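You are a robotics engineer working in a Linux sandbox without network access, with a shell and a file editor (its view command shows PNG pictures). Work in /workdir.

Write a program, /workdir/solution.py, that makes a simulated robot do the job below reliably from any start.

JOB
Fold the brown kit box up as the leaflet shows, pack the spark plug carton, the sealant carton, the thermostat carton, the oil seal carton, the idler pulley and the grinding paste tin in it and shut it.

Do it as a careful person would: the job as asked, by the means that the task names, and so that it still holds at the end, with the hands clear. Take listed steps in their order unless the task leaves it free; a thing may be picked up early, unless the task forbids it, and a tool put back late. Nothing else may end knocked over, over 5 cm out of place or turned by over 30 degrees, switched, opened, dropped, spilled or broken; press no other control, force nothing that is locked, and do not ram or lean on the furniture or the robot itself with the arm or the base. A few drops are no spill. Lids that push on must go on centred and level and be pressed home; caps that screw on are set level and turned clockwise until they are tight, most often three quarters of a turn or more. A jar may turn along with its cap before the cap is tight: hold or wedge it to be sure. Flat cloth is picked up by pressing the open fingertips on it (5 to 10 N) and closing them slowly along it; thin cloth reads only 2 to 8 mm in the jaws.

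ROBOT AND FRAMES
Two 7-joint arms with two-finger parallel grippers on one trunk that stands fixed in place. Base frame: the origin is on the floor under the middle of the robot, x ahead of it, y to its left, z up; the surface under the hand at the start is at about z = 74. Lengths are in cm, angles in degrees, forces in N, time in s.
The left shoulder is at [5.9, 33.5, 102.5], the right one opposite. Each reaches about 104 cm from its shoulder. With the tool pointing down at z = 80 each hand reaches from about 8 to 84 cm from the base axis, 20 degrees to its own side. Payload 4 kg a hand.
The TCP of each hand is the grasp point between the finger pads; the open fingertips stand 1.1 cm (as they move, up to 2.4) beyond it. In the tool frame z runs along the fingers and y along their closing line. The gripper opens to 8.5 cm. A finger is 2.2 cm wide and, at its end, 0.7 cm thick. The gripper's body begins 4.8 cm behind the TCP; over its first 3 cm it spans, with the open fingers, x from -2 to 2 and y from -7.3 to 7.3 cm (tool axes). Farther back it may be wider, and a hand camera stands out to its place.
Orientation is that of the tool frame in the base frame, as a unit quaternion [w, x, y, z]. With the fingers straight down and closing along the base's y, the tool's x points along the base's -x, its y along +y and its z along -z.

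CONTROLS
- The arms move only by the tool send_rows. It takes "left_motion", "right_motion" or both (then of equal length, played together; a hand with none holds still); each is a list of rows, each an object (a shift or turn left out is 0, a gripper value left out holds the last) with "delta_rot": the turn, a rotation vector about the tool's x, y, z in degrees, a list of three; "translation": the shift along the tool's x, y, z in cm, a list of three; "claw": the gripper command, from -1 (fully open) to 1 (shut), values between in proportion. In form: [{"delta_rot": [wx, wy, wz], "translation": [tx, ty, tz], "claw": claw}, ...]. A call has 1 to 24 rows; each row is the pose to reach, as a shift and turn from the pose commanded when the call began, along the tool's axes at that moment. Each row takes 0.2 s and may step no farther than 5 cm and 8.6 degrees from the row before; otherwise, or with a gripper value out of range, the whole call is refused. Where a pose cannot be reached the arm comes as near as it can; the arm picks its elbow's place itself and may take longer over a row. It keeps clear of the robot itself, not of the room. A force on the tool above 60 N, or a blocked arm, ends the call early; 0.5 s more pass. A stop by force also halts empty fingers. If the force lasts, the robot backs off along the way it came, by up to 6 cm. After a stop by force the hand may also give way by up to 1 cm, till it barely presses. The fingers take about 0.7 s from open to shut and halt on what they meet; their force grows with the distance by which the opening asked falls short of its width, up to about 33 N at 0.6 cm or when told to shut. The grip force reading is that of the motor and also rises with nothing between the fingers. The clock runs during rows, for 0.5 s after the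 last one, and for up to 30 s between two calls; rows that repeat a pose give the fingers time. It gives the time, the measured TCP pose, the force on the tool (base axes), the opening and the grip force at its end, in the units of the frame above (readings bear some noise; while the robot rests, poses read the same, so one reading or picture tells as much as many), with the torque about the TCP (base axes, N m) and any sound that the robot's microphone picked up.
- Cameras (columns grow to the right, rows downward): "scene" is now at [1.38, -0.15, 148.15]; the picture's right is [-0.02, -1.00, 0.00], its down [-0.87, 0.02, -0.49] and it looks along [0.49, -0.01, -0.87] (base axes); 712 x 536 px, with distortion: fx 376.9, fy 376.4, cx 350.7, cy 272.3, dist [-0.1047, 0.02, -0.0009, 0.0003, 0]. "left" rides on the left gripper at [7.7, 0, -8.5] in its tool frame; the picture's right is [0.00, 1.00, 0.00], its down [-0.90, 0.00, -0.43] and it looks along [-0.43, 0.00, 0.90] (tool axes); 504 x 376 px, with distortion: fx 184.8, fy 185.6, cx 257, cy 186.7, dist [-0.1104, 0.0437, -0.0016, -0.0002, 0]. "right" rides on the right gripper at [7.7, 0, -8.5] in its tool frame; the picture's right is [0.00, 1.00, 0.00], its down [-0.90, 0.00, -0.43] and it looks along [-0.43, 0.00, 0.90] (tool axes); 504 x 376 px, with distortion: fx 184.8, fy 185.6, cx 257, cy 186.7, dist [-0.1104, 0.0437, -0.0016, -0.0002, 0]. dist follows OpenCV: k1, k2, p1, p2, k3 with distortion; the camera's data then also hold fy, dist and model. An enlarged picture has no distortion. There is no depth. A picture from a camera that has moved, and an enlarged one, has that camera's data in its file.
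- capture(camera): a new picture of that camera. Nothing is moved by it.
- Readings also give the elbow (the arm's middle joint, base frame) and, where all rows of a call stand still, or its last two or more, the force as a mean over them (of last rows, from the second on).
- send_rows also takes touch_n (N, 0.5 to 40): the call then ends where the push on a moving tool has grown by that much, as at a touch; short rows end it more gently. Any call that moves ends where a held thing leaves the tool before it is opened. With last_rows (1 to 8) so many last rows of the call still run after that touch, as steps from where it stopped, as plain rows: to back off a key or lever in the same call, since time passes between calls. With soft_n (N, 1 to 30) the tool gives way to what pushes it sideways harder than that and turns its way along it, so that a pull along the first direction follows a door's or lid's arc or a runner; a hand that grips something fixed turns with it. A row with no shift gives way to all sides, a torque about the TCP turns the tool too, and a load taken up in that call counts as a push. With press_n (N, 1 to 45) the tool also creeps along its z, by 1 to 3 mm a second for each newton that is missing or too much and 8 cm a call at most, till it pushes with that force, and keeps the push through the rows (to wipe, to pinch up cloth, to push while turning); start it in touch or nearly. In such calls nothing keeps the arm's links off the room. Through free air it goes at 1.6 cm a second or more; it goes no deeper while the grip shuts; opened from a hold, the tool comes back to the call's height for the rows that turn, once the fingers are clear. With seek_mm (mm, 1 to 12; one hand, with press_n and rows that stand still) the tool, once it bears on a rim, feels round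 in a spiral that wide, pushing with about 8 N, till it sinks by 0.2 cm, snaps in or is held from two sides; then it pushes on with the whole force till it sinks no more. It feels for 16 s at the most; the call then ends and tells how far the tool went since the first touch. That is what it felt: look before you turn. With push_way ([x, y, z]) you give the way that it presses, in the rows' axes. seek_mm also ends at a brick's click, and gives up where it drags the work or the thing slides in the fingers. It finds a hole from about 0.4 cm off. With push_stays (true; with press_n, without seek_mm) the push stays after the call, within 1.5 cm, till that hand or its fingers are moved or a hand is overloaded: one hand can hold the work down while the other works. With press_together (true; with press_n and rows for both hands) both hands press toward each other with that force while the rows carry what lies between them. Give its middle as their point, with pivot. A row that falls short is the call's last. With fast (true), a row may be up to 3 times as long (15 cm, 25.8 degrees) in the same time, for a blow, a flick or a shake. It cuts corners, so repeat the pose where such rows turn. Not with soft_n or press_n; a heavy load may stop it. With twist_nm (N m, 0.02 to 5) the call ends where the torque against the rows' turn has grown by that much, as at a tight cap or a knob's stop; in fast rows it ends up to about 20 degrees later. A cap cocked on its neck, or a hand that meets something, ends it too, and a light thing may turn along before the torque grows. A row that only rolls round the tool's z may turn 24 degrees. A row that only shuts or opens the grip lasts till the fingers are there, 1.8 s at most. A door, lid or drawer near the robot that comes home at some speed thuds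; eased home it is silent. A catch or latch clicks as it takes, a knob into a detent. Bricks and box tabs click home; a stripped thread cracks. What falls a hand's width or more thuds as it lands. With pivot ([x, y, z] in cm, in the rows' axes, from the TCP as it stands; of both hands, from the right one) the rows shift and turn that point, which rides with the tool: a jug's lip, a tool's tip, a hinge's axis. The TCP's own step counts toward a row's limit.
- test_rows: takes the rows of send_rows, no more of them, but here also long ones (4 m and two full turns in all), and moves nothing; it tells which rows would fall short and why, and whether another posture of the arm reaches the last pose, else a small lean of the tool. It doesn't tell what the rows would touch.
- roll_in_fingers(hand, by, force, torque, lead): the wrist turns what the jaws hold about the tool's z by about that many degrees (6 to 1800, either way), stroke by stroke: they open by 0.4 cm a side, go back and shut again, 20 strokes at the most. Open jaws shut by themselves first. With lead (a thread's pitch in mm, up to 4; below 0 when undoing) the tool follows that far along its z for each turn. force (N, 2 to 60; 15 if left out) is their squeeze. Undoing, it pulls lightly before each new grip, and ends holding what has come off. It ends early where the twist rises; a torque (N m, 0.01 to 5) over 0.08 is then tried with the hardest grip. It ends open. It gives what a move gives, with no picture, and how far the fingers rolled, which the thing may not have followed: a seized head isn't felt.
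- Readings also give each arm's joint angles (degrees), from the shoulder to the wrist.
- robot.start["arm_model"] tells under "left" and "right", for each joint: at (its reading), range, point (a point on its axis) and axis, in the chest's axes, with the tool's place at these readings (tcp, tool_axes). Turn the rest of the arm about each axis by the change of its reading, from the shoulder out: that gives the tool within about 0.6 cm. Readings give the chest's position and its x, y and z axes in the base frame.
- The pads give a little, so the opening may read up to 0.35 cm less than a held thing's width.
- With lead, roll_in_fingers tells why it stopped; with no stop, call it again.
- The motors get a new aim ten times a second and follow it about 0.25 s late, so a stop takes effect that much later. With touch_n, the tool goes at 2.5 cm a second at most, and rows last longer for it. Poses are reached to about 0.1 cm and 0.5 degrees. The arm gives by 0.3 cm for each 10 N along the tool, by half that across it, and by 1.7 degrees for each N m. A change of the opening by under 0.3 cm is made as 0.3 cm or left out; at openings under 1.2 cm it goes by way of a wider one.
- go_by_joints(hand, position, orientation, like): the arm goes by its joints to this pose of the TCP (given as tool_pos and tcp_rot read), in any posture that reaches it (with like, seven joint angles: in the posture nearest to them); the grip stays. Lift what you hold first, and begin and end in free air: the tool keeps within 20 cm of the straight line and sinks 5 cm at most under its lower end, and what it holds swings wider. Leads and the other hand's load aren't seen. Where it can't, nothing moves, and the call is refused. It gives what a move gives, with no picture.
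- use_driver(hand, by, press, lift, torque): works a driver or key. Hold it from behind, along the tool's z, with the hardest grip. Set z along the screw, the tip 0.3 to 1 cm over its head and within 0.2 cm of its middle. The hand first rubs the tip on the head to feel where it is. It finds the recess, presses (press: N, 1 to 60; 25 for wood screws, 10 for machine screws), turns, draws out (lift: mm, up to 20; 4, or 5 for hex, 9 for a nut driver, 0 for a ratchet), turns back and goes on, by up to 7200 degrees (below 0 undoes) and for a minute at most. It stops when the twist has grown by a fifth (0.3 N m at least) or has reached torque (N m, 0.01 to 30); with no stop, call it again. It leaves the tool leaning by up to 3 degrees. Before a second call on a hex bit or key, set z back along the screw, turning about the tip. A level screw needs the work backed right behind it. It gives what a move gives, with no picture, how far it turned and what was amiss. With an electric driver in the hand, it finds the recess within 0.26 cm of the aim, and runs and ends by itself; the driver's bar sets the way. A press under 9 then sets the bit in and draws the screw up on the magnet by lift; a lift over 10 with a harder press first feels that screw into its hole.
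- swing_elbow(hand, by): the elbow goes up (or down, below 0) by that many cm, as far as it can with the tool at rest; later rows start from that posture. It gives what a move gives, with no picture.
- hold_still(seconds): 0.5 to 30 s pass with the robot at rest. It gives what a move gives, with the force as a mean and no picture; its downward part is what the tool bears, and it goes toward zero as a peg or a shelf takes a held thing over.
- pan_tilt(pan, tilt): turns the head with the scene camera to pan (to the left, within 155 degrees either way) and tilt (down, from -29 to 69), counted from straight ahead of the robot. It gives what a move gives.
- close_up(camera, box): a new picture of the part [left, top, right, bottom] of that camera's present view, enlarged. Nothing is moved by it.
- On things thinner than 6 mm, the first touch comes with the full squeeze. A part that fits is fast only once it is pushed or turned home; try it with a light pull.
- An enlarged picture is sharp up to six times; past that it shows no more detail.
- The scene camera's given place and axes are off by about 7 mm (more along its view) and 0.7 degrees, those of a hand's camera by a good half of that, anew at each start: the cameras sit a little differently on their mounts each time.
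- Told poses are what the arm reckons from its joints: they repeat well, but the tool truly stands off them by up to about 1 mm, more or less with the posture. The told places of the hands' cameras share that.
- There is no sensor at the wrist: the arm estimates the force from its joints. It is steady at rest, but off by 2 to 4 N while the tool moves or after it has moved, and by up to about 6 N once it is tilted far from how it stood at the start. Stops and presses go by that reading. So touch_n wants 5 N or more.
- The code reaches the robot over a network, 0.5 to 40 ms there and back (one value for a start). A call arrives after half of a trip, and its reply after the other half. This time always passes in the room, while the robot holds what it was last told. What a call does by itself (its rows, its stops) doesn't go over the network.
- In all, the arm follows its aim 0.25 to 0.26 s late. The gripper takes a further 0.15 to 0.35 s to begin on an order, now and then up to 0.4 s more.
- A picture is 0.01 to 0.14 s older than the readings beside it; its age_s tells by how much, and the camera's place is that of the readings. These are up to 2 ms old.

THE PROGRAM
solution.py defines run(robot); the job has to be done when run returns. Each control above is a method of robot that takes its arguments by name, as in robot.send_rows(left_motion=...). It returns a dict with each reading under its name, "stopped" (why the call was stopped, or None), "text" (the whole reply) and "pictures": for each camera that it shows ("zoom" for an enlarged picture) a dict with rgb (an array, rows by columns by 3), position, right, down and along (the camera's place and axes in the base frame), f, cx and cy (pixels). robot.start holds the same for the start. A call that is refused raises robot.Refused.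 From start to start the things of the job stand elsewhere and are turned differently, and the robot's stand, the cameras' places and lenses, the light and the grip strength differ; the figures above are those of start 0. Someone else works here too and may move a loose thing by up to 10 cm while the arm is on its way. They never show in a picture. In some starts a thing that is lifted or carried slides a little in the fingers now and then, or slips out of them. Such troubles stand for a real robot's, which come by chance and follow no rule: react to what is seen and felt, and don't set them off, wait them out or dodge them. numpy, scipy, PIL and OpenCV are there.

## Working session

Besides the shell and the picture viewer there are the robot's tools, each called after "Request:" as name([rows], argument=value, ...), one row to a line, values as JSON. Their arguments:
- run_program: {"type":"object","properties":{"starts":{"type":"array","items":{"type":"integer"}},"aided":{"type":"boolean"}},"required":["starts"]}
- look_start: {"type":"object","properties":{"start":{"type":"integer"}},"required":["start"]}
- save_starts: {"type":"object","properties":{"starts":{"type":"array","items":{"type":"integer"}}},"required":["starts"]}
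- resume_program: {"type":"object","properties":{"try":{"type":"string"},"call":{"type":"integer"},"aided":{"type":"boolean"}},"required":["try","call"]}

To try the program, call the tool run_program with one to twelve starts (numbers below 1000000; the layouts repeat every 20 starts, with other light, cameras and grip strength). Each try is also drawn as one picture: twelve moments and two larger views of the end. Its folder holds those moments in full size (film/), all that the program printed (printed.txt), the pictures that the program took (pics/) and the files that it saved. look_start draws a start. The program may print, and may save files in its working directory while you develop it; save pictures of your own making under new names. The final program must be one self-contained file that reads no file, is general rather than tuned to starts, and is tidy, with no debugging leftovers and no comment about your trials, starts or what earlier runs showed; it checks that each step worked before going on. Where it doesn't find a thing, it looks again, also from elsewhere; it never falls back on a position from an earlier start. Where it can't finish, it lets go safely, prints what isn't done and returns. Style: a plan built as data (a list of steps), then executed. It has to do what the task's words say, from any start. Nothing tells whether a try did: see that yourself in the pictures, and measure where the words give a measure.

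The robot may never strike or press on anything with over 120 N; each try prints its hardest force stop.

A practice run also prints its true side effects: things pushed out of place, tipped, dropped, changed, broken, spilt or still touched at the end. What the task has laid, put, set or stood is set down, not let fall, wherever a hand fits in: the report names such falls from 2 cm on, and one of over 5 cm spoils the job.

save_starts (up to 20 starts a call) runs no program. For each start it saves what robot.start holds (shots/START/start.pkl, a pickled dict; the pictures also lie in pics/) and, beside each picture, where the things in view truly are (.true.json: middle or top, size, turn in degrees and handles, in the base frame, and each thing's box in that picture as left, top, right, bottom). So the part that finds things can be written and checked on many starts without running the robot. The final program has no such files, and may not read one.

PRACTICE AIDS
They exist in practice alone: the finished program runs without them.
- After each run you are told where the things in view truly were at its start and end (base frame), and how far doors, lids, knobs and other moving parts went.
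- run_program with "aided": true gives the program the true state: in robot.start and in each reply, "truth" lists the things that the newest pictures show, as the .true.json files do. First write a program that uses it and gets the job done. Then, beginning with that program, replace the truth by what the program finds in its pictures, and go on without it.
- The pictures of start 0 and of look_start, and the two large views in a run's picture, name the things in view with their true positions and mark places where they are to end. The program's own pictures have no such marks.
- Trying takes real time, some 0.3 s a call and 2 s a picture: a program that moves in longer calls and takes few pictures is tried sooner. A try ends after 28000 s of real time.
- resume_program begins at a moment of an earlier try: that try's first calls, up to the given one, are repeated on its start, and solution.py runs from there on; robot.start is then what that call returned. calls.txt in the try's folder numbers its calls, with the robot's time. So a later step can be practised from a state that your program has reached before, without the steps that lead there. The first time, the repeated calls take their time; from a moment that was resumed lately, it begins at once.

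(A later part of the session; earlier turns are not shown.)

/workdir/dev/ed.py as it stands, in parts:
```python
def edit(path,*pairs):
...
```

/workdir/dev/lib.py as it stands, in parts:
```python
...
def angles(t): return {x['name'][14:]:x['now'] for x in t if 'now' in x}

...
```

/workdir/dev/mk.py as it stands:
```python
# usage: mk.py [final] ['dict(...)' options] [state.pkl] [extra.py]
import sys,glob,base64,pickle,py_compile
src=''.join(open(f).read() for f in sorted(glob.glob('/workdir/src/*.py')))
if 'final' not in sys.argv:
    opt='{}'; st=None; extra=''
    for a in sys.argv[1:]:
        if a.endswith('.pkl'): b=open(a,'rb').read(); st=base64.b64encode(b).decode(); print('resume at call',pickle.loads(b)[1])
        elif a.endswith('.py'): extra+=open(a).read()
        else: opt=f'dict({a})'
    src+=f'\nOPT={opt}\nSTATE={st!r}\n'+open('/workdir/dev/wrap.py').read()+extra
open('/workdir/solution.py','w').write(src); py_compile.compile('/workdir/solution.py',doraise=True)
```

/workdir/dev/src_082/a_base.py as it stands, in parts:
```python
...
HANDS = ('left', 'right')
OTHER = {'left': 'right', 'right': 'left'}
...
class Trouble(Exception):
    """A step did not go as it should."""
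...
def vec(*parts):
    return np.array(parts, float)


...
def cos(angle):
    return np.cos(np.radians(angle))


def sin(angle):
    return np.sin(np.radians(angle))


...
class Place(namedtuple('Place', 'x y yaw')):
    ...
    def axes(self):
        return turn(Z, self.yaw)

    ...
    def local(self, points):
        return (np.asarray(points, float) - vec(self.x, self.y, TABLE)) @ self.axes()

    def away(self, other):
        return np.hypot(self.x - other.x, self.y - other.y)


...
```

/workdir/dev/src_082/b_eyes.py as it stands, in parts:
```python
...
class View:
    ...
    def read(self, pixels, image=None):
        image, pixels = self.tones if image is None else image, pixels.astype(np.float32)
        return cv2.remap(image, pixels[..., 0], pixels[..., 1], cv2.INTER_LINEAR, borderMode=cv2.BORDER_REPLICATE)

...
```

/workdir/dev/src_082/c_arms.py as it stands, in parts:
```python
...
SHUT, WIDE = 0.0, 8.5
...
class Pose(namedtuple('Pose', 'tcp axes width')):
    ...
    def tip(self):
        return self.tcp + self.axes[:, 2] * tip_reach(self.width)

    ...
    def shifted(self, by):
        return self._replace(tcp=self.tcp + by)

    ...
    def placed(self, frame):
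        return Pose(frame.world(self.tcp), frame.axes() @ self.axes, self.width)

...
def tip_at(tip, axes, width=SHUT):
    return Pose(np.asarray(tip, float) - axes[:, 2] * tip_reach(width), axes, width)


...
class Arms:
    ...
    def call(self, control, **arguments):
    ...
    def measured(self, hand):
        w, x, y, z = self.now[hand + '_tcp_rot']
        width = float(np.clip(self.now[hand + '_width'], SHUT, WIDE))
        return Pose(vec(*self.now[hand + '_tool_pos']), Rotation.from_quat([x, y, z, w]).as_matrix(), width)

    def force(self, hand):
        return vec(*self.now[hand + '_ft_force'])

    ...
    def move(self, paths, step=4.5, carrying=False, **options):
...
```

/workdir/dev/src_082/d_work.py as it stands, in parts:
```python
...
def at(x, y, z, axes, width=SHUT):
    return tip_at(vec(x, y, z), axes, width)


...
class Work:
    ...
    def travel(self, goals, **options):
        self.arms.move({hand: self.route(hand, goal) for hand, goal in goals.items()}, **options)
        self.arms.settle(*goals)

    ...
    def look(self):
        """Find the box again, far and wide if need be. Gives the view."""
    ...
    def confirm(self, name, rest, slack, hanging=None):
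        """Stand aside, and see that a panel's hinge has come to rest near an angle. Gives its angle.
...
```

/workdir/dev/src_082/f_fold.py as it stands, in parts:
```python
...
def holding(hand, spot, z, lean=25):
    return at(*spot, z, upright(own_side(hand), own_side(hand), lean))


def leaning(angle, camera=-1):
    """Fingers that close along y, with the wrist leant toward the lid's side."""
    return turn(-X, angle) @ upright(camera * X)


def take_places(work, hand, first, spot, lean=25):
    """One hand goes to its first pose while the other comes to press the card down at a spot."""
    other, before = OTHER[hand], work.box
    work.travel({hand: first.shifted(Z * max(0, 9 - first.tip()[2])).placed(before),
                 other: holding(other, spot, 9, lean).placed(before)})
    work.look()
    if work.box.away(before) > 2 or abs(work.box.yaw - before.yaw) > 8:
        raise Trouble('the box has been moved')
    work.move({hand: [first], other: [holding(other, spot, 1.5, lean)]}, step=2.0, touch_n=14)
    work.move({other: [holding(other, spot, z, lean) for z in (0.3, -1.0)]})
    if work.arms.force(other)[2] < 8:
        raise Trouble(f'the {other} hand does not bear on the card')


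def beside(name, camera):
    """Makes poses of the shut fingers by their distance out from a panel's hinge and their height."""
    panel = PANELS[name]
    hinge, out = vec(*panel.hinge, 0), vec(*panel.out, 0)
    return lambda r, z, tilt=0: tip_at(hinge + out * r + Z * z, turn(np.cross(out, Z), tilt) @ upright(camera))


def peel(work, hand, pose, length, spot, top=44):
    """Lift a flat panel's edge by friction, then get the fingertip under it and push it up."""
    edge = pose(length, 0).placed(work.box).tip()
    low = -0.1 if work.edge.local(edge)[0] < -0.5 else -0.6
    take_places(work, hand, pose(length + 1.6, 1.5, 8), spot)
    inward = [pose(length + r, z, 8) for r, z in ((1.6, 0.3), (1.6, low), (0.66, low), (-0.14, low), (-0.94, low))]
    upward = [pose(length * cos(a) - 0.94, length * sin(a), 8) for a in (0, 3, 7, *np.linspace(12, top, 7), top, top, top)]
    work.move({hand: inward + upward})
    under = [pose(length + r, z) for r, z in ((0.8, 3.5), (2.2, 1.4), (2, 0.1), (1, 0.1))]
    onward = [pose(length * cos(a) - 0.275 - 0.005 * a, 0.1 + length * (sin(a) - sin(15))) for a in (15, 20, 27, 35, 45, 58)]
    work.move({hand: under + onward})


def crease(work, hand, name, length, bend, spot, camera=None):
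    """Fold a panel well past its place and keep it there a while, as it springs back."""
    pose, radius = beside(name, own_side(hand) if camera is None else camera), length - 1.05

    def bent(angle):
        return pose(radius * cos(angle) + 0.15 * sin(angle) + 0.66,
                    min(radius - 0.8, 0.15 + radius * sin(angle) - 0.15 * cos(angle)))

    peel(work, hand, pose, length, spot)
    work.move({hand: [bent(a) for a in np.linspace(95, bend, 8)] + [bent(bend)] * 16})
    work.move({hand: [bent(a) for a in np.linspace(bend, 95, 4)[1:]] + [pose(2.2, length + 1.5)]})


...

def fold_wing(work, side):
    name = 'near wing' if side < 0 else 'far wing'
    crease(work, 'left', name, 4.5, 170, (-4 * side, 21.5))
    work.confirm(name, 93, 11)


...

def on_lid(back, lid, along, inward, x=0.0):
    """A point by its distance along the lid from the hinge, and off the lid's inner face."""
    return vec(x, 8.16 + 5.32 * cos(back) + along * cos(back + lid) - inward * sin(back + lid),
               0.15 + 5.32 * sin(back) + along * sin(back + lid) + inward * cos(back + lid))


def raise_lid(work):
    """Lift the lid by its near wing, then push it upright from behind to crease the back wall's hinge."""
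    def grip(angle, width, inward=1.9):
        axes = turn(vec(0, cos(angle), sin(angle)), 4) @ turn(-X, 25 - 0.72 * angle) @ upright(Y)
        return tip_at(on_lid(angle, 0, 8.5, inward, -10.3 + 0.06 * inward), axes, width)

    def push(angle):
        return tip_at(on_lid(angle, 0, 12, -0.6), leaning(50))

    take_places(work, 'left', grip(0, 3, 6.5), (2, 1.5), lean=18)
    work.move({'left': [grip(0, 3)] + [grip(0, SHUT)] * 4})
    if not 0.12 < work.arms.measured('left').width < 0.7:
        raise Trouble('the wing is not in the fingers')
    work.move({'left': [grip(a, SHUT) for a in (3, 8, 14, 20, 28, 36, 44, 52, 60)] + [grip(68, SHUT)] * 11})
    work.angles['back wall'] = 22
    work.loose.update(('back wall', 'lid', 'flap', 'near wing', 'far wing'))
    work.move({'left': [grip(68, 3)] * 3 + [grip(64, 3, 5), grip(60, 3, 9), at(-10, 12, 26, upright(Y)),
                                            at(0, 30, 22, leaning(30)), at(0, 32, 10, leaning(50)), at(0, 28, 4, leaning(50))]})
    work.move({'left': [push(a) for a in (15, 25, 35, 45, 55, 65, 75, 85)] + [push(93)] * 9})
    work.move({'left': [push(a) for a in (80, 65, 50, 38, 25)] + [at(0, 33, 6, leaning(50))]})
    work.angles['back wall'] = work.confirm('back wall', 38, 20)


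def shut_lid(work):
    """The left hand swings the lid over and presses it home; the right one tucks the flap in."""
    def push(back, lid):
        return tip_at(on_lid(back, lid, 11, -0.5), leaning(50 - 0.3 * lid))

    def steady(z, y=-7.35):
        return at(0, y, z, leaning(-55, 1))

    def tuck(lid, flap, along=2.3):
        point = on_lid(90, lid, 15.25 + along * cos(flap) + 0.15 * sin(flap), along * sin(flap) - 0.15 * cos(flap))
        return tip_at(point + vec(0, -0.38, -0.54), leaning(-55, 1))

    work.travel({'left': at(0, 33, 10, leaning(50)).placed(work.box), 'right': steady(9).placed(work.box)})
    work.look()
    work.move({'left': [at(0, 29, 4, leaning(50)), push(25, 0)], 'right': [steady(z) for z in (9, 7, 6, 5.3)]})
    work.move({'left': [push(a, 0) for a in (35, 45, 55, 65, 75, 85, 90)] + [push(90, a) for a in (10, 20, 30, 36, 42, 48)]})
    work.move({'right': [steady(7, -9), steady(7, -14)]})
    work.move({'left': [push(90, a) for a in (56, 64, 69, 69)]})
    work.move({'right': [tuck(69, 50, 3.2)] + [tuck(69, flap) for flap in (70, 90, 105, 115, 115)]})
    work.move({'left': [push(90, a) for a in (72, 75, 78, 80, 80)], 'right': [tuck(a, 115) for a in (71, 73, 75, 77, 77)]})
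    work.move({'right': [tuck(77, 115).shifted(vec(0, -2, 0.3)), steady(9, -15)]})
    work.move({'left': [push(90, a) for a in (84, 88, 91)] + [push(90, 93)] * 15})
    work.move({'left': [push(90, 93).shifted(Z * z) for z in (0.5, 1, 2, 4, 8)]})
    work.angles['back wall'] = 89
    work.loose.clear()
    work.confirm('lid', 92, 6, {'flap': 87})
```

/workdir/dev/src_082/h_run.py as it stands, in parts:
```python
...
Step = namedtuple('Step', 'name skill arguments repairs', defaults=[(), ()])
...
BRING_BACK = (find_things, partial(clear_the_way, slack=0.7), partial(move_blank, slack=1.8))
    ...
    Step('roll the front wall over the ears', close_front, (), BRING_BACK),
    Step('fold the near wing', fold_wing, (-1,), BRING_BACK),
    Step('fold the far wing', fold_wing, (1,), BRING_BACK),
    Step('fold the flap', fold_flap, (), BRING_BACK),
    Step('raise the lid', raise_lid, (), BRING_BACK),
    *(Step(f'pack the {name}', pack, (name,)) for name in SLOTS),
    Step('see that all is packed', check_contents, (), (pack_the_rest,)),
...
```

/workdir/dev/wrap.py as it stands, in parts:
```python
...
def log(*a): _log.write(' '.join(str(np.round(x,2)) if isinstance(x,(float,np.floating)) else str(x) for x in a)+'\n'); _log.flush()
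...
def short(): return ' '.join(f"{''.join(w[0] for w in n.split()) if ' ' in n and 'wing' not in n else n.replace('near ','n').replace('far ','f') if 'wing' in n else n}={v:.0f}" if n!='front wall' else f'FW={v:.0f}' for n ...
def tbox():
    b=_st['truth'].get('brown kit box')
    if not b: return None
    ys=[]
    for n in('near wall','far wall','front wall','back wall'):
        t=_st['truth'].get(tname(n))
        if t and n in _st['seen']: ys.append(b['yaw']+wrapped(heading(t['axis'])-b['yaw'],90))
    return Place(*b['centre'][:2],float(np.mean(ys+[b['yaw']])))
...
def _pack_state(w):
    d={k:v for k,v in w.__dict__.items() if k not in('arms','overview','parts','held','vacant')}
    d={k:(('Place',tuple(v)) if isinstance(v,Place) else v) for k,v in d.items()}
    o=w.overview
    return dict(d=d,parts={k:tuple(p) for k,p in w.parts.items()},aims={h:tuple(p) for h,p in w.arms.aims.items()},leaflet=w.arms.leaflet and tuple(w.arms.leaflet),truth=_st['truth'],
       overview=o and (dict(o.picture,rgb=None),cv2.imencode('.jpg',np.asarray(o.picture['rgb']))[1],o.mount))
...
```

```bash
cd /workdir; cat > dev/x1.py <<'EOF'

def tell(work,label):
    work.arms.call('capture',camera='scene') if label.startswith('!') else None
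    B=work.box
    log('  T',label,short(),'| box',(vec(*tbox())-vec(*B)).round(1),*[f"|{x[0]} {B.local(work.arms.measured(x).tip()).round(1)} F{(work.arms.force(x)@B.axes()).round()}" for x in HANDS])
def extra(work):
    pose,length=beside('flap',-X),4.35
    low,top=-0.6,44
    take_places(work,'left',pose(length+1.6,1.5,8),(2,1.5),18)
    inward = [pose(length + r, z, 8) for r, z in ((1.6, 0.3), (1.6, low), (0.66, low), (-0.14, low), (-0.94, low))]
    upward = [pose(length * cos(a) - 0.94, length * sin(a), 8) for a in (0, 3, 7, *np.linspace(12, top, 7), top, top, top)]
    work.move({'left':inward}); tell(work,'in')
    work.move({'left':upward[:5]}); tell(work,'up1')
    work.move({'left':upward[5:]}); tell(work,'up2')
    def push(angle, along, lean, inward=-0.6): return tip_at(on_lid(angle,0,along,inward),leaning(lean))
    work.move({'left':[pose(length+0.8,3.5),pose(length+2.2,1.6,20),pose(length+1.5,0.55,35)]}); tell(work,'out')
    for key in ((0,19,35,0.4),(0,18.2,38,0.4),(6,18,45,0),(16,17.5,50),(35,15.5,50),(55,12,50),(75,12,50),(93,12,50)):
        work.move({'left':[push(*key)]*2},step=2.0); tell(work,str(key))
    work.move({'left':[push(93,12,50)]*7})
    work.move({'left': [push(a,12,50) for a in (80, 65, 50, 38, 25)] + [at(0, 33, 6, leaning(50))]}); tell(work,'end')
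    work.angles.update({'back wall':33,'flap':25}); work.loose.update(('back wall', 'lid', 'flap', 'near wing', 'far wing'))
    work.angles['back wall'] = work.confirm('back wall', 38, 20)
    pickle.dump((15,_st['n'],_pack_state(work)),open('state99.pkl','wb'))
EOF
python3 dev/mk.py "save=1,last=14" runs/082_start195/state15.pkl dev/x1.py
```

```text
resume at call 109
```

Request:
resume_program(try="082_start195", call=109, aided=true)

```text
start 195: the program ran to its end; ended at 298 s after 21 calls; force stops 0; side effects: none; picture: runs/084_start195/film.png
truly, at the start (base frame, cm): brown kit box middle [54.8, -5.9, 74.1], turned 4.0 degrees; spark plug carton middle [83.3, 24.9, 75.2], turned 76.0 degrees; brown kit box inside top [54.8, -5.7, 74.3], turned 4.0 degrees; sealant carton middle [64.7, 34.9, 75.1], turned 55.0 degrees; thermostat carton middle [85.9, -36.7, 75.4], turned 34.0 degrees; oil seal carton middle [77.8, -48.5, 74.9], turned 93.0 degrees; idler pulley middle [63.1, -38.0, 75.2], turned -107.0 degrees; grinding paste tin middle [49.6, 37.4, 75.2], turned -113.0 degrees; brown kit box lid middle [53.3, 15.2, 74.1], turned to 0.0 degrees (shut 90.0, open 0.0); short boot middle [46.8, -68.7, 74.9], turned 0.0 degrees; brown kit box back wall middle [54.1, 4.9, 74.1], turned to -0.0 degrees (shut 90.0, open 0.0); brown kit box lid flap middle [52.6, 25.0, 74.1], turned to 0.0 degrees (shut 90.0, open 0.0); brown kit box left lid wing middle [41.1, 14.7, 74.1], turned to 0.0 degrees (shut 90.0, open 0.0); brown kit box right lid wing middle [65.5, 16.4, 74.1], turned to 0.0 degrees (shut 90.0, open 0.0); short boot middle [51.1, -74.7, 74.9], turned -180.0 degrees; brown kit box left back ear middle [40.8, 3.9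, 74.1], turned to 0.0 degrees (shut 90.0, open 0.0)
truly, at the end (base frame, cm): brown kit box middle [54.8, -8.4, 74.1], turned 0.0 degrees; spark plug carton middle [83.3, 24.9, 75.2], turned 76.0 degrees; brown kit box inside top [54.8, -8.2, 74.3], turned 0.0 degrees; sealant carton middle [64.7, 34.9, 75.1], turned 55.0 degrees; thermostat carton middle [85.9, -36.7, 75.4], turned 34.0 degrees; oil seal carton middle [77.8, -48.5, 74.9], turned 93.0 degrees; idler pulley middle [63.1, -38.0, 75.2], turned -107.0 degrees; grinding paste tin middle [49.6, 37.4, 75.2], turned -113.0 degrees; brown kit box lid flap middle [54.6, 18.1, 86.2], turned to 21.8 degrees (shut 90.0, open 0.0); brown kit box wall top middle [54.9, -16.2, 79.5], turned to 83.3 degrees (shut 90.0, open 0.0); brown kit box lid middle [54.6, 11.0, 79.5], turned to 33.2 degrees (shut 90.0, open 0.0); brown kit box front wall middle [54.9, -16.6, 76.8], turned to 89.5 degrees (shut 90.0, open 0.0); brown kit box inner wall middle [54.9, -15.9, 76.9], turned to 95.9 degrees (shut 90.0, open 0.0); brown kit box left front ear middle [47.1, -16.3, 76.9], turned to 89.6 degrees (shut 90.0, open 0.0); brown kit box left lid wing middle [42.4, 11.2, 79.7], turned to 0.0 degrees (shut 90.0, open 0.0); brown kit box right lid wing middle [66.9, 11.4, 79.7], turned to 0.3 degrees (shut 90.0, open 0.0)
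truly, parts that move: brown kit box lid turns from 90 (shut) to 0 (open) degrees: 0 at the start, -0.1 to 74.4 on the way, 33.2 at the end; brown kit box back wall turns from 90 (shut) to 0 (open) degrees: -0 at the start, -0.1 to 33.1 on the way, 5.6 at the end; brown kit box lid flap turns from 90 (shut) to 0 (open) degrees: 0 at the start, 0 to 47.6 on the way, 21.8 at the end; brown kit box left lid wing turns from 90 (shut) to 0 (open) degrees: 0 at the start, 0 to 0 on the way, 0 at the end; brown kit box right lid wing turns from 90 (shut) to 0 (open) degrees: 0 at the start, 0 to 0.3 on the way, 0.3 at the end; brown kit box left back ear turns from 90 (shut) to 0 (open) degrees: 0 at the start, -77.3 to 158.5 on the way, 87.5 at the end; brown kit box left front ear turns from 90 (shut) to 0 (open) degrees: -0 at the start, -77.3 to 159 on the way, 89.6 at the end; brown kit box inner wall turns from 90 (shut) to 0 (open) degrees: -0 at the start, -0 to 126.8 on the way, 95.9 at the end
```

```bash
cd /workdir; d=$(ls -d runs/* | tail -1); echo $d; cat $d/log.txt | cut -c1-220; cat $d/printed.txt
```

```text
runs/084_start195
END 260.7 FW=90 wt=83 iw=96 nw=89 nfe=90 nbe=88 fw=89 ffe=90 fbe=87
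    look 1 agree 0.98 moved [-0.   -0.05  0.02] err [-0.15 -0.1   0.07]
  T in FW=90 wt=83 iw=96 fw=89 ffe=90 fbe=87 | box [ 0.2  0.1 -0.1] |l [ 0.2 33.8 -0. ] F[ 1. 21. 12.] |r [2.  1.5 0.5] F[-8. -4. 28.]
  T up1 FW=90 wt=83 iw=96 flap=4 fw=89 ffe=90 fbe=87 | box [ 0.4 -0.3  0.6] |l [ 0.  33.3  1.2] F[ 0. 17. -1.] |r [2.3 1.3 0.5] F[-6. -6. 26.]
  T up2 FW=90 wt=83 iw=96 flap=48 fw=89 ffe=90 fbe=87 | box [ 0.4 -0.4  0.6] |l [ 0.1 31.8  3.2] F[-1. 11.  6.] |r [2.3 1.2 0.5] F[-5. -7. 26.]
  T out FW=90 wt=83 iw=96 flap=19 fw=89 ffe=90 fbe=87 | box [ 0.4 -0.4  0.6] |l [ 0.  34.8  0.7] F[ 2.  3. -0.] |r [2.3 1.3 0.5] F[-6. -6. 26.]
  T (0, 19, 35, 0.4) FW=90 wt=83 iw=96 flap=23 fw=89 ffe=90 fbe=87 | box [ 0.4 -0.4  0.6] |l [ 0.  32.5  0.6] F[-1.  1.  2.] |r [2.3 1.3 0.5] F[-5. -6. 26.]
  T (0, 18.2, 38, 0.4) FW=90 wt=83 iw=96 bw=2 flap=23 fw=89 ffe=90 fbe=87 | box [ 0.4 -0.4  0.6] |l [ 0.  31.7  0.7] F[-0.  0.  2.] |r [2.3 1.3 0.5] F[-5. -6. 26.]
  T (6, 18, 45, 0) FW=90 wt=83 iw=96 bw=4 flap=23 fw=89 ffe=90 fbe=87 | box [ 0.5 -0.4  0.6] |l [-0.  31.4  2.6] F[-2.  3.  4.] |r [2.3 1.3 0.5] F[-5. -6. 26.]
  T (16, 17.5, 50) FW=90 wt=83 iw=96 bw=9 flap=24 fw=89 ffe=90 fbe=87 | box [ 0.5 -0.4  0.6] |l [ 0.  30.3  5.9] F[-1.  1.  1.] |r [2.3 1.3 0.5] F[-5. -6. 26.]
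  T (35, 15.5, 50) FW=90 wt=83 iw=96 bw=23 flap=25 fw=89 ffe=90 fbe=87 | box [ 0.5 -0.4  0.6] |l [ 0.  25.6 11.7] F[1. 3. 3.] |r [2.3 1.3 0.5] F[-5. -6. 26.]
  T (55, 12, 50) FW=90 wt=83 iw=96 bw=13 lid=56 flap=22 fw=89 fbe=87 | box [ 0.5 -0.4  0.6] |l [ 0.  18.7 14.3] F[-1.  4.  5.] |r [2.3 1.3 0.5] F[-5. -6. 26.]
  T (75, 12, 50) FW=90 wt=83 iw=96 bw=28 lid=61 flap=22 fw=89 fbe=87 | box [ 0.5 -0.3  0.6] |l [-0.  13.3 16.7] F[-1.  1.  3.] |r [2.3 1.3 0.5] F[-5. -5. 26.]
  T (93, 12, 50) FW=90 wt=83 iw=96 bw=33 lid=74 flap=22 fw=89 fbe=87 | box [ 0.5 -0.3  0.6] |l [ 0.   7.9 17.5] F[-2.  2.  3.] |r [2.4 1.3 0.5] F[-5. -5. 26.]
  T end FW=90 wt=83 iw=96 bw=6 flap=22 fw=89 ffe=90 fbe=87 | box [ 0.5 -0.3  0.6] |l [ 0.1 33.   6.1] F[-1.  1.  3.] |r [2.4 1.3 0.5] F[-4. -5. 26.]
    look 2 agree 0.99 moved [ 0.2  -0.41  0.46] err [-0.16 -0.12  0.25]
    hinge 2 back wall true 5.6 seen 35.0 | FW=90 wt=83 iw=96 lid=33 flap=22 nfe=90 ffe=90
```

```bash
cd /workdir; python3 - <<'EOF'
import re
s=open('dev/x1.py').read()
s=s.replace("((0,19,35,0.4),(0,18.2,38,0.4),(6,18,45,0),(16,17.5,50),(35,15.5,50),(55,12,50),(75,12,50),(93,12,50))","((0,19,35,0.4),(0,17.8,45,0.4),(8,17.5,52,0),(16,17,60),(24,16,68),(32,13,75),(40,11,75),(50,10,70),(60,10,65),(75,11,55),(93,12,50))")
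open('dev/x1.py','w').write(s)
EOF
python3 dev/mk.py "save=1,last=14" runs/082_start195/state15.pkl dev/x1.py
```

```text
resume at call 109
```

Request:
resume_program(try="082_start195", call=109, aided=true)

```text
start 195: the program ran to its end; ended at 302 s after 24 calls; force stops 0; side effects: none; picture: runs/085_start195/film.png
truly, at the start (base frame, cm): brown kit box middle [54.8, -5.9, 74.1], turned 4.0 degrees; spark plug carton middle [83.3, 24.9, 75.2], turned 76.0 degrees; brown kit box inside top [54.8, -5.7, 74.3], turned 4.0 degrees; sealant carton middle [64.7, 34.9, 75.1], turned 55.0 degrees; thermostat carton middle [85.9, -36.7, 75.4], turned 34.0 degrees; oil seal carton middle [77.8, -48.5, 74.9], turned 93.0 degrees; idler pulley middle [63.1, -38.0, 75.2], turned -107.0 degrees; grinding paste tin middle [49.6, 37.4, 75.2], turned -113.0 degrees; brown kit box lid middle [53.3, 15.2, 74.1], turned to 0.0 degrees (shut 90.0, open 0.0); short boot middle [46.8, -68.7, 74.9], turned 0.0 degrees; brown kit box back wall middle [54.1, 4.9, 74.1], turned to -0.0 degrees (shut 90.0, open 0.0); brown kit box lid flap middle [52.6, 25.0, 74.1], turned to 0.0 degrees (shut 90.0, open 0.0); brown kit box left lid wing middle [41.1, 14.7, 74.1], turned to 0.0 degrees (shut 90.0, open 0.0); brown kit box right lid wing middle [65.5, 16.4, 74.1], turned to 0.0 degrees (shut 90.0, open 0.0); short boot middle [51.1, -74.7, 74.9], turned -180.0 degrees; brown kit box left back ear middle [40.8, 3.9, 74.1], turned to 0.0 degrees (shut 90.0, open 0.0)
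truly, at the end (base frame, cm): brown kit box middle [54.8, -8.3, 74.1], turned 0.0 degrees; spark plug carton middle [83.3, 24.9, 75.2], turned 76.0 degrees; brown kit box inside top [54.8, -8.1, 74.3], turned 0.0 degrees; sealant carton middle [64.7, 34.9, 75.1], turned 55.0 degrees; thermostat carton middle [85.9, -36.7, 75.4], turned 34.0 degrees; oil seal carton middle [77.8, -48.5, 74.9], turned 93.0 degrees; idler pulley middle [63.1, -38.0, 75.2], turned -107.0 degrees; grinding paste tin middle [49.6, 37.4, 75.2], turned -113.0 degrees; brown kit box lid flap middle [54.6, 16.7, 88.8], turned to 20.7 degrees (shut 90.0, open 0.0); brown kit box lid middle [54.7, 10.2, 81.5], turned to 22.0 degrees (shut 90.0, open 0.0); brown kit box wall top middle [54.9, -16.2, 79.5], turned to 83.2 degrees (shut 90.0, open 0.0); brown kit box front wall middle [54.9, -16.5, 76.8], turned to 89.5 degrees (shut 90.0, open 0.0); brown kit box inner wall middle [54.9, -15.8, 76.9], turned to 96.0 degrees (shut 90.0, open 0.0); brown kit box left lid wing middle [42.4, 10.4, 81.7], turned to 0.0 degrees (shut 90.0, open 0.0); brown kit box right lid wing middle [66.9, 10.6, 81.7], turned to 0.2 degrees (shut 90.0, open 0.0); brown kit box back wall middle [54.7, 2.3, 75.2], turned to 22.2 degrees (shut 90.0, open 0.0)
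truly, parts that move: brown kit box lid turns from 90 (shut) to 0 (open) degrees: 0 at the start, 0 to 47.8 on the way, 22 at the end; brown kit box back wall turns from 90 (shut) to 0 (open) degrees: -0 at the start, -0 to 56.1 on the way, 22.2 at the end; brown kit box lid flap turns from 90 (shut) to 0 (open) degrees: 0 at the start, -0.1 to 47.2 on the way, 20.7 at the end; brown kit box left lid wing turns from 90 (shut) to 0 (open) degrees: 0 at the start, 0 to 0 on the way, 0 at the end; brown kit box right lid wing turns from 90 (shut) to 0 (open) degrees: 0 at the start, 0 to 0.2 on the way, 0.2 at the end; brown kit box left back ear turns from 90 (shut) to 0 (open) degrees: 0 at the start, 0 to 87.5 on the way, 87.4 at the end; brown kit box wall top turns from 90 (shut) to 0 (open) degrees: 83.3 at the start, 83.2 to 83.3 on the way, 83.2 at the end; brown kit box front wall turns from 90 (shut) to 0 (open) degrees: 89.5 at the start, 89.5 to 89.5 on the way, 89.5 at the end
```

```bash
cd /workdir; d=$(ls -d runs/* | tail -1); echo $d; cat $d/log.txt | cut -c1-220; cat $d/printed.txt; cat $d/joints.txt
```

```text
runs/085_start195
END 260.7 FW=90 wt=83 iw=96 nw=89 nfe=90 nbe=88 fw=89 ffe=90 fbe=87
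    look 1 agree 0.98 moved [-0.   -0.05  0.02] err [-0.15 -0.11  0.07]
  T in FW=90 wt=83 iw=96 nbe=88 fw=89 fbe=87 | box [ 0.2  0.1 -0.1] |l [ 0.1 33.7 -0. ] F[-0. 21. 12.] |r [2.  1.5 0.5] F[-7. -5. 28.]
  T up1 FW=90 wt=83 iw=96 flap=5 nbe=87 fw=89 fbe=87 | box [ 0.4 -0.3  0.6] |l [-0.  33.3  1.1] F[ 0. 17. -1.] |r [2.2 1.3 0.5] F[-6. -6. 27.]
  T up2 FW=90 wt=83 iw=96 flap=47 nbe=87 fw=89 fbe=87 | box [ 0.4 -0.4  0.6] |l [-0.  31.8  3.2] F[-1. 13.  7.] |r [2.3 1.2 0.5] F[-5. -7. 26.]
  T out FW=90 wt=83 iw=96 flap=18 nbe=87 fw=89 fbe=87 | box [ 0.4 -0.4  0.6] |l [-0.  34.8  0.6] F[3. 3. 0.] |r [2.3 1.2 0.5] F[-5. -6. 26.]
  T (0, 19, 35, 0.4) FW=90 wt=83 iw=96 flap=23 nbe=87 fw=89 fbe=87 | box [ 0.4 -0.4  0.6] |l [-0.  32.5  0.6] F[-1.  2.  2.] |r [2.3 1.2 0.5] F[-5. -7. 27.]
  T (0, 17.8, 45, 0.4) FW=90 wt=83 iw=96 bw=2 flap=23 nbe=87 fw=89 fbe=87 | box [ 0.4 -0.3  0.6] |l [ 0.  31.3  0.6] F[-0.  2.  1.] |r [2.3 1.2 0.5] F[-5. -6. 27.]
  T (8, 17.5, 52, 0) FW=90 wt=83 iw=96 bw=6 flap=22 nbe=87 fw=89 fbe=87 | box [ 0.5 -0.3  0.6] |l [ 0.  30.8  3.4] F[-2.  1.  2.] |r [2.3 1.2 0.5] F[-5. -6. 26.]
  T (16, 17, 60) FW=90 wt=83 iw=96 bw=9 flap=23 nbe=87 fw=89 fbe=87 | box [ 0.5 -0.3  0.6] |l [-0.  29.8  5.7] F[-2.  2.  2.] |r [2.3 1.2 0.5] F[-5. -6. 26.]
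  T (24, 16, 68) FW=90 wt=83 iw=96 bw=14 lid=12 flap=23 fw=89 fbe=87 | box [ 0.5 -0.3  0.6] |l [-0.  27.9  8.2] F[0. 3. 4.] |r [2.3 1.2 0.5] F[-5. -6. 26.]
  T (32, 13, 75) FW=90 wt=83 iw=96 bw=8 lid=33 flap=21 fw=89 fbe=87 | box [ 0.5 -0.3  0.6] |l [ 0.  24.3  9.6] F[-4.  8.  8.] |r [2.3 1.2 0.5] F[-5. -6. 26.]
  T (40, 11, 75) FW=90 wt=83 iw=96 bw=13 lid=36 flap=21 fw=89 fbe=87 | box [ 0.5 -0.3  0.6] |l [ 0.  21.1 10.1] F[-0.  3.  4.] |r [2.3 1.3 0.5] F[-5. -6. 26.]
  T (50, 10, 70) FW=90 wt=83 iw=96 bw=18 lid=45 flap=21 fw=89 fbe=87 | box [ 0.5 -0.3  0.6] |l [-0.  18.5 11.5] F[-1.  4.  3.] |r [2.3 1.3 0.5] F[-5. -5. 26.]
  T (60, 10, 65) FW=90 wt=83 iw=96 bw=25 lid=48 flap=21 fw=89 fbe=87 | box [ 0.5 -0.3  0.6] |l [-0.  16.3 13.1] F[-0.  1.  3.] |r [2.3 1.3 0.5] F[-5. -5. 26.]
  T (75, 11, 55) FW=90 wt=83 iw=96 bw=39 lid=48 flap=21 fw=89 fbe=87 | box [ 0.5 -0.3  0.6] |l [-0.  13.  15.7] F[-2.  3.  3.] |r [2.3 1.3 0.5] F[-4. -5. 26.]
  T (93, 12, 50) FW=90 wt=83 iw=96 bw=56 lid=48 flap=21 fw=89 fbe=87 | box [ 0.5 -0.3  0.4] |l [ 0.   7.9 17.3] F[-2.  2.  2.] |r [2.3 1.3 0.5] F[-4. -5. 26.]
  T end FW=90 wt=83 iw=96 bw=22 flap=21 nbe=87 fw=89 fbe=87 | box [ 0.5 -0.2  0.4] |l [ 0.  32.9  5.9] F[-2.  1.  4.] |r [2.4 1.3 0.5] F[-4. -5. 26.]
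    look 2 agree 0.99 moved [ 0.21 -0.34  0.37] err [-0.14 -0.15  0.06]
    hinge 2 back wall true 22.2 seen 39.5 | FW=90 wt=83 iw=96 bw=22 lid=22 flap=21
110  [ -19   52  -59   91 -126  -72  -54] tip[54 27 83] att[ 8  0 90] | [ -16   65  -74   84 -127  -62   32] tip[56 -7 83] att[18  0  0]
112  [ -17   59  -54   94 -120  -65  -59] tip[54 27 75] att[ 8  0 90] | [ -15   71  -69   87 -121  -55   30] tip[56 -7 76] att[18  0  0]
113   | [ -15   72  -68   88 -120  -54   29] tip[56 -7 74] att[18  0  0]
114  [ -14   60  -53   93 -118  -65  -62] tip[54 26 74] att[10  0 91] | 
115  [ -14   59  -54   93 -120  -66  -62] tip[54 25 75] att[10  0 91] | 
116  [ -13   58  -55   92 -122  -68  -61] tip[54 24 77] att[ 9  0 91] | 
117  [   6   64  -41   84 -116  -84  -69] tip[54 27 75] att[35  0 90] | 
118  [ -48   80  -74   95 -131  -52  -29] tip[54 24 75] att[-35   0  90] | 
119  [ -52   88  -77   93 -134  -52  -21] tip[54 23 75] att[-45   0  90] | 
120  [ -54   91  -81   92 -138  -55  -18] tip[54 23 77] att[-52   0  90] | 
121  [ -56   96  -84   90 -142  -57  -14] tip[54 22 80] att[-60   0  90] | 
122  [ -56  100  -87   90 -146  -58  -11] tip[54 20 82] att[-68   0  90] | 
123  [ -54  105  -89   90 -148  -55  -10] tip[54 16 84] att[-75   0  90] | 
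124  [ -52  104  -88   92 -147  -50  -12] tip[54 13 84] att[-75   0  90] | 
125  [ -48   98  -87   95 -146  -45  -18] tip[54 10 85] att[-70   0  90] | 
126  [ -45   90  -86   97 -145  -41  -24] tip[54  8 87] att[-65   0  90] | 
127  [ -38   77  -83   97 -145  -40  -35] tip[54  5 90] att[-55   0  90] | 
128  [ -29   70  -81   94 -145  -39  -42] tip[54  0 91] att[-50   0  90] | 
129  [ -29   70  -81   94 -145  -39  -42] tip[54  0 91] att[-50   0  90] | 
130  [ -56   86  -80   91 -142  -57  -16] tip[54 25 80] att[-50   0  90] | 
131  [ -30   62  -86   89 -118  -87   33] tip[54 26 88] att[0 0 0] | [ -35   55  -75   90 -126  -78   45] tip[ 55 -31  88] att[0 0 0]
```

```bash
cd /workdir; cat dev/ed.py; python3 - <<'EOF'
import sys; sys.path.insert(0,'dev')
from ed import edit
edit('src/f_fold.py',
(('def take_places(','def beside('),'''def on_lid(back, lid, along, inward, x=0.0):
    """A point by its distance along the lid from the hinge, and off the lid's inner face."""
    return vec(x, 8.16 + 5.32 * cos(back) + along * cos(back + lid) - inward * sin(back + lid),
               0.15 + 5.32 * sin(back) + along * sin(back + lid) + inward * cos(back + lid))


def take_places(work, hand, first, spot, lean=25):
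    """One hand goes to its first pose while the other comes to press the card down at a spot.

    A spot on the raised lid is first borne down to the table along its arc.
    """
    other, before, along = OTHER[hand], work.box, spot[1] - 13.48
    slopes = np.arange(work.angles['back wall'] + 12, 4, -7) if along > 0 and 'back wall' in work.angles else []
    arc = [holding(other, (x, y), z, lean) for x, y, z in (on_lid(a, 0, along, 0.4, spot[0]) for a in slopes)]
    high = first.shifted(Z * max(0, 9 + 2 * bool(arc) - first.tip()[2]))
    ready = arc[0].shifted(3 * Z) if arc else holding(other, spot, 9, lean)
    work.travel({hand: high.placed(before), other: ready.placed(before)})
    work.look()
    if work.box.away(before) > 2 or abs(work.box.yaw - before.yaw) > 8:
        raise Trouble('the box has been moved')
    work.move({hand: [high] * len(arc) + [first], other: arc + [holding(other, spot, 1.5, lean)]}, step=2.0, touch_n=14)
    work.move({other: [holding(other, spot, z, lean) for z in (0.3, -1.0)]})
    if work.arms.force(other)[2] < 8:
        raise Trouble(f'the {other} hand does not bear on the card')


'''),
(('def peel(','def crease('),'''def lift_edge(work, hand, pose, length, spot, top=44):
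    """Lift a flat panel's edge by the friction of the fingertips."""
    edge = pose(length, 0).placed(work.box).tip()
    low = -0.1 if work.edge.local(edge)[0] < -0.5 else -0.6
    take_places(work, hand, pose(length + 1.6, 1.5, 8), spot)
    inward = [pose(length + r, z, 8) for r, z in ((1.6, 0.3), (1.6, low), (0.66, low), (-0.14, low), (-0.94, low))]
    angles = (0, 3, 7, *np.linspace(12, top, 7), top, top, top)
    work.move({hand: inward + [pose(length * cos(a) - 0.94, length * sin(a), 8) for a in angles]})


def peel(work, hand, pose, length, spot, top=44):
    """Lift a flat panel's edge, then get the fingertips under it and push it up."""
    lift_edge(work, hand, pose, length, spot, top)
    under = [pose(length + r, z) for r, z in ((0.8, 3.5), (2.2, 1.4), (2, 0.1), (1, 0.1))]
    onward = [pose(length * cos(a) - 0.275 - 0.005 * a, 0.1 + length * (sin(a) - sin(15)))
              for a in (15, 20, 27, 35, 45, 58)]
    work.move({hand: under + onward})


'''),
(('def fold_wing(','def shut_lid('),'''def raise_lid(work):
    """Swing the back wall upright by the flap's edge. A light pull keeps the lid's own hinge straight."""
    def grip(angle, width, lean=42, back=0.0):
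        axes = leaning(min(lean, 90 - angle))
        return tip_at(on_lid(angle, 0, 15.25 + min(0.4, angle / 40), 0) - 2 * axes[:, 2] + back * Y, axes, width)

    pose = beside('flap', -X)
    lift_edge(work, 'left', pose, 4.35, (0, 16.5))
    work.move({'left': [pose(5.2, 3.5), pose(6.5, 4)]})
    work.angles['flap'] = 19
    work.loose.add('flap')
    take_places(work, 'left', grip(0, 3.2, 30, 3.5), (2, 1.5), lean=18)
    work.move({'left': [grip(0, 3.2, back=back) for back in (2, 1, 0)] + [grip(0, SHUT)] * 4})
    if not 0.12 < work.arms.measured('left').width < 0.7:
        raise Trouble('the flap is not in the fingers')
    work.move({'left': [grip(a, SHUT) for a in (3, *range(8, 94, 7))] + [grip(93, SHUT)] * 9})
    work.angles.update({'back wall': 33, 'flap': 8})
    work.loose.update(('back wall', 'lid', 'near wing', 'far wing'))
    clear = grip(35, 3.2)
    work.move({'left': [grip(a, SHUT) for a in np.linspace(85, 35, 7)] + [clear] * 3 + [clear.shifted(-5 * clear.axes[:, 2])]})
    work.angles['back wall'] = work.confirm('back wall', 35, 20)


def fold_wing(work, side):
    name = 'near wing' if side < 0 else 'far wing'
    crease(work, 'left', name, 4.5, 170, (-4 * side, 21.5))
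    work.confirm(name, 93, 11)


def fold_flap(work):
    crease(work, 'left', 'flap', 4.35, 115, (0, 16.5), camera=-X)
    work.angles['flap'] = work.confirm('flap', 64, 25)


'''))
edit('src/h_run.py',("""    Step('raise the lid', raise_lid, (), BRING_BACK),
""",""),("""    Step('fold the near wing'""","""    Step('raise the back wall with the lid', raise_lid, (), BRING_BACK),
    Step('fold the near wing'"""))
EOF
sed -n '/^def take_places/,/^def beside/p' src/f_fold.py | tail -5;  python3 dev/mk.py "save=1,last=18,verbose=['wall','wing','flap']" runs/082_start195/state15.pkl
```

```text
def edit(path,*pairs):
    path='/workdir/'+path; s=open(path).read()
    for x,y in pairs:
        if isinstance(x,tuple):
            a=s.index(x[0]); b=s.index(x[1],a) if x[1] else len(s); s=s[:a]+y+s[b:]
        else:
            assert s.count(x)==1,(s.count(x),x); s=s.replace(x,y)
    open(path,'w').write(s)
    if work.arms.force(other)[2] < 8:
        raise Trouble(f'the {other} hand does not bear on the card')


def beside(name, camera):
resume at call 109
```

Request:
resume_program(try="082_start195", call=109, aided=true)

```text
start 195: the program ran to its end; ended at 385 s after 77 calls; force stops 0; side effects: none; picture: runs/086_start195/film.png
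truly, at the start (base frame, cm): brown kit box middle [54.8, -5.9, 74.1], turned 4.0 degrees; spark plug carton middle [83.3, 24.9, 75.2], turned 76.0 degrees; brown kit box inside top [54.8, -5.7, 74.3], turned 4.0 degrees; sealant carton middle [64.7, 34.9, 75.1], turned 55.0 degrees; thermostat carton middle [85.9, -36.7, 75.4], turned 34.0 degrees; oil seal carton middle [77.8, -48.5, 74.9], turned 93.0 degrees; idler pulley middle [63.1, -38.0, 75.2], turned -107.0 degrees; grinding paste tin middle [49.6, 37.4, 75.2], turned -113.0 degrees; brown kit box lid middle [53.3, 15.2, 74.1], turned to 0.0 degrees (shut 90.0, open 0.0); short boot middle [46.8, -68.7, 74.9], turned 0.0 degrees; brown kit box back wall middle [54.1, 4.9, 74.1], turned to -0.0 degrees (shut 90.0, open 0.0); brown kit box lid flap middle [52.6, 25.0, 74.1], turned to 0.0 degrees (shut 90.0, open 0.0); brown kit box left lid wing middle [41.1, 14.7, 74.1], turned to 0.0 degrees (shut 90.0, open 0.0); brown kit box right lid wing middle [65.5, 16.4, 74.1], turned to 0.0 degrees (shut 90.0, open 0.0); short boot middle [51.1, -74.7, 74.9], turned -180.0 degrees; brown kit box left back ear middle [40.8, 3.9, 74.1], turned to 0.0 degrees (shut 90.0, open 0.0)
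truly, at the end (base frame, cm): brown kit box middle [55.5, -6.5, 78.1], turned 1.0 degrees; spark plug carton middle [83.3, 24.9, 75.2], turned 76.0 degrees; brown kit box inside top [55.5, -6.3, 78.2], turned 1.0 degrees; sealant carton middle [64.7, 34.9, 75.1], turned 55.0 degrees; thermostat carton middle [85.9, -36.7, 75.4], turned 34.0 degrees; oil seal carton middle [77.8, -48.5, 74.9], turned 93.0 degrees; idler pulley middle [63.1, -38.0, 75.2], turned -107.0 degrees; grinding paste tin middle [49.6, 37.4, 75.2], turned -113.0 degrees; brown kit box lid flap middle [55.3, 23.4, 74.5], turned to 10.1 degrees (shut 90.0, open 0.0); brown kit box front wall middle [55.6, -12.3, 84.5], turned to 89.5 degrees (shut 90.0, open 0.0); brown kit box inner wall middle [55.6, -11.7, 84.2], turned to 95.9 degrees (shut 90.0, open 0.0); brown kit box wall top middle [55.6, -10.7, 86.6], turned to 83.2 degrees (shut 90.0, open 0.0); brown kit box lid middle [55.3, 13.6, 74.2], turned to -0.3 degrees (shut 90.0, open 0.0); brown kit box left front ear middle [47.8, -12.1, 84.3], turned to 89.6 degrees (shut 90.0, open 0.0); brown kit box left lid wing middle [45.1, 13.8, 76.2], turned to 89.9 degrees (shut 90.0, open 0.0); brown kit box right lid wing middle [67.6, 14.0, 74.2], turned to 0.4 degrees (shut 90.0, open 0.0)
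truly, parts that move: brown kit box lid turns from 90 (shut) to 0 (open) degrees: 0 at the start, -0.6 to 4.8 on the way, -0.3 at the end; brown kit box back wall turns from 90 (shut) to 0 (open) degrees: -0 at the start, -0.1 to 88.9 on the way, 29.5 at the end; brown kit box lid flap turns from 90 (shut) to 0 (open) degrees: 0 at the start, -2 to 52.5 on the way, 10.1 at the end; brown kit box left lid wing turns from 90 (shut) to 0 (open) degrees: 0 at the start, 0 to 159.1 on the way, 89.9 at the end; brown kit box right lid wing turns from 90 (shut) to 0 (open) degrees: 0 at the start, 0 to 0.4 on the way, 0.4 at the end; brown kit box left back ear turns from 90 (shut) to 0 (open) degrees: 0 at the start, 0 to 87.7 on the way, 86.8 at the end; brown kit box wall top turns from 90 (shut) to 0 (open) degrees: 83.3 at the start, 83.2 to 83.3 on the way, 83.2 at the end; brown kit box front wall turns from 90 (shut) to 0 (open) degrees: 89.5 at the start, 89.5 to 89.5 on the way, 89.5 at the end
fold the near wing: the box is not to be seen as it should be
fold the near wing: the box is not to be seen as it should be
fold the near wing: the box is not to be seen as it should be
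fold the near wing: the box is not to be seen as it should be
fold the near wing: the box is not to be seen as it should be
fold the near wing: the box is not to be seen as it should be
Not done: fold the near wing
```

```bash
cd /workdir; d=$(ls -d runs/* | tail -1); echo $d; cat $d/log.txt | sed 's/FW=90 wt=83 iw=96//; s/[nf][fb]e=[0-9]* //g; s/[nf]w=89 //g' | cut -c1-220; cat $d/printed.txt
```

```text
runs/086_start195
#15 raise the back wall with the lid call 109 t=261
    110 264s |l tip[-0.  34.6  9. ] F[-1. -0.  1.] w0.00 |r tip[-0.1 16.5  9. ] F[-1. -1.  1.] w0.00 
    look 1 agree 0.99 moved [-0.   -0.06 -0.01] err [-0.15 -0.12  0.04]
    112 268s |l tip[ 0.  34.6  1.4] F[0. 0. 1.] w0.00 |r tip[ 0.  16.6  1.5] F[-1.  0.  3.] w0.00 
    113 269s |r tip[ 0.1 16.6  0.6] F[-6. -4. 26.] w0.00 
    114 273s flap=52 |l tip[ 0.  31.8  3.5] F[-1. 14. 11.] w0.00 
    115 274s flap=23 |l tip[-0.  35.1  4.1] F[ 1. -0. -1.] w0.00 
    116 276s  flap=23 |l tip[ 0.  33.3  9. ] F[-1.  1.  2.] w3.21 |r tip[2.  1.5 8.9] F[-1. -0.  1.] w0.00 
    look 2 agree 0.94 moved [ 0.24 -0.19  0.51] err [-0.11 -0.11 -0.13]
    118 280s  flap=23 |l tip[-0.  33.1  1.9] F[-0.  0.  3.] w3.21 |r tip[2.  1.5 1.5] F[ 0. -1.  2.] w0.00 
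    119 281s  flap=23 |r tip[2.  1.5 0.5] F[-7. -4. 28.] w0.00 
    120 284s  lid=2 flap=45 |l tip[-0.1 29.8  1.7] F[ 1. -2.  2.] w0.27 
    121 289s  bw=89 lid=5 flap=-2 |l tip[ 0.1  7.1 22.6] F[  2.   3. -15.] w0.33 
    122 293s  bw=35 flap=10 |l tip[-0.  30.  17.4] F[0. 2. 1.] w3.21 
    123 298s  bw=34 flap=10 |l tip[ 0.1 33.9 14. ] F[-0.  0. -0.] w3.21 |r tip[ -0.1 -23.   14.1] F[-1.  0. -2.] w0.00 
    look 3 agree 1.00 moved [0.1  0.45 0.06] err [-0.11 -0.16 -0.1 ]
    hinge 3 back wall true 34.3 seen 33.5 |  bw=34 flap=10
#16 fold the near wing call 125 t=298
    126 302s bw=34 flap=10 |l tip[-16.4  23.   11. ] F[ 0. -1.  1.] w0.00 |r tip[ 4.  17.2 12.8] F[-1.  1.  1.] w0.00 
    look 5 agree 0.98 moved [-0.    0.    0.03] err [-0.11 -0.16 -0.07]
    128 311s bw=30 flap=10 |l tip[-16.3  23.    1.5] F[-0.  0.  0.] w0.00 |r tip[ 4.  21.5  1.4] F[-1.  1.  2.] w0.00 
    129 312s bw=30 flap=10 |r tip[ 4.1 21.5  0.6] F[-7. -7. 24.] w0.00 
    130 316s bw=30 flap=10 nwing=48 |l tip[-13.   23.    3.3] F[-9.  0.  5.] w0.00 
    131 318s bw=30 flap=10 nwing=72 |l tip[-12.2  23.    2.9] F[-5. -1.  3.] w0.00 
    132 324s bw=30 flap=10 nwing=159 |l tip[-7.3 23.   1.1] F[-0.  1.  4.] w0.00 
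    133 325s bw=30 flap=10 nwing=90 |l tip[-12.4  23.    6. ] F[-0. -0. -2.] w0.00 
    134 329s  flap=10 nwing=90 |l tip[ 0.1 34.  13.9] F[1. 1. 1.] w0.00 |r tip[  0.1 -23.   13.9] F[-1.  0. -1.] w0.00 
!! fold the near wing: the box is not to be seen as it should be
    139 332s  flap=10 nwing=90 |l tip[ 0.1 34.  14. ] F[1. 1. 0.] w0.00 
    140 334s  flap=10 nwing=90 |r tip[  0.1 -23.   13.9] F[-1.  0. -1.] w0.00 
    141 335s  flap=10 nwing=90 |l tip[-0. 34. 14.] F[-0. -0. -1.] w0.00 |r tip[ -0. -23.  14.] F[-0.  0. -1.] w0.00 
    142 338s FW=90 iw=96 flap=10 nwing=90 |l tip[-24.3  54.   18.2] F[-1.  1. -0.] w0.00 |r tip[-25.3 -37.8  18.1] F[ 1. -1.  0.] w0.00 
!! fold the near wing: the box is not to be seen as it should be
    148 341s  flap=10 nwing=90 |l tip[-24.3  54.   18.2] F[-1.  1. -0.] w0.00 
    149 342s  flap=10 nwing=90 |r tip[-25.2 -37.8  18.1] F[ 1. -1.  0.] w0.00 
    150 345s  flap=10 nwing=90 |l tip[ 0.1 34.1 13.9] F[-0. -0.  0.] w0.00 |r tip[  0. -23.  14.] F[-1. -0.  0.] w0.00 
    151 347s  flap=10 nwing=90 |l tip[-24.3  54.1  18. ] F[0. 1. 0.] w0.00 |r tip[-25.2 -38.   18. ] F[-1.  1. -0.] w0.00 
!! fold the near wing: the box is not to be seen as it should be
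    157 351s  flap=10 nwing=90 |l tip[-24.3  54.1  18. ] F[0. 1. 0.] w0.00 
    158 352s  flap=10 nwing=90 |r tip[-25.2 -38.   18.1] F[-1.  1. -0.] w0.00 
    159 355s  flap=10 nwing=90 |l tip[ 0.  34.  13.9] F[ 0. -0. -0.] w0.00 |r tip[  0.  -22.9  14. ] F[-1. -0. -0.] w0.00 
    160 357s  flap=10 nwing=90 |l tip[-24.3  54.1  18.1] F[ 0. -1. -0.] w0.00 |r tip[-25.2 -37.8  18. ] F[ 1.  1. -1.] w0.00 
!! fold the near wing: the box is not to be seen as it should be
    166 361s  flap=10 nwing=90 |l tip[-24.3  54.1  18.1] F[ 0. -0.  0.] w0.00 
    167 362s  flap=10 nwing=90 |r tip[-25.2 -37.8  18. ] F[ 1.  1. -1.] w0.00 
    168 365s  flap=10 nwing=90 |l tip[ 0.  34.  13.9] F[-0.  0. -2.] w0.00 |r tip[  0.1 -23.2  13.9] F[-1. -0. -0.] w0.00 
    169 367s  flap=10 nwing=90 |l tip[-24.2  54.1  18.1] F[-0. -1.  2.] w0.00 |r tip[-25.3 -37.9  18.1] F[ 0.  0. -1.] w0.00 
!! fold the near wing: the box is not to be seen as it should be
    175 371s  flap=10 nwing=90 |l tip[-24.2  54.1  18.1] F[-0. -0.  2.] w0.00 
    176 372s  flap=10 nwing=90 |r tip[-25.2 -37.9  18.1] F[ 0. -0. -1.] w0.00 
    177 375s  flap=10 nwing=90 |l tip[-0. 34. 14.] F[-1. -1. -0.] w0.00 |r tip[  0.  -22.9  13.9] F[-0. -1. -1.] w0.00 
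    178 377s  flap=10 nwing=90 |l tip[-24.3  54.1  18. ] F[ 1.  0. -0.] w0.00 |r tip[-25.3 -37.9  18. ] F[ 1.  2. -1.] w0.00 
!! fold the near wing: the box is not to be seen as it should be
    184 381s  flap=10 nwing=90 |l tip[-24.2  54.1  18. ] F[ 1.  0. -0.] w0.00 
    185 382s  flap=10 nwing=90 |r tip[-25.3 -37.9  18. ] F[ 1.  2. -1.] w0.00 
    186 385s  flap=10 nwing=90 |l tip[ 0.1 34.  14.1] F[-0. -0.  0.] w0.00 |r tip[ -0.  -23.   14.2] F[-1.  0. -0.] w0.00 
!! Not done: fold the near wing
fold the near wing: the box is not to be seen as it should be
fold the near wing: the box is not to be seen as it should be
fold the near wing: the box is not to be seen as it should be
fold the near wing: the box is not to be seen as it should be
fold the near wing: the box is not to be seen as it should be
fold the near wing: the box is not to be seen as it should be
Not done: fold the near wing
```

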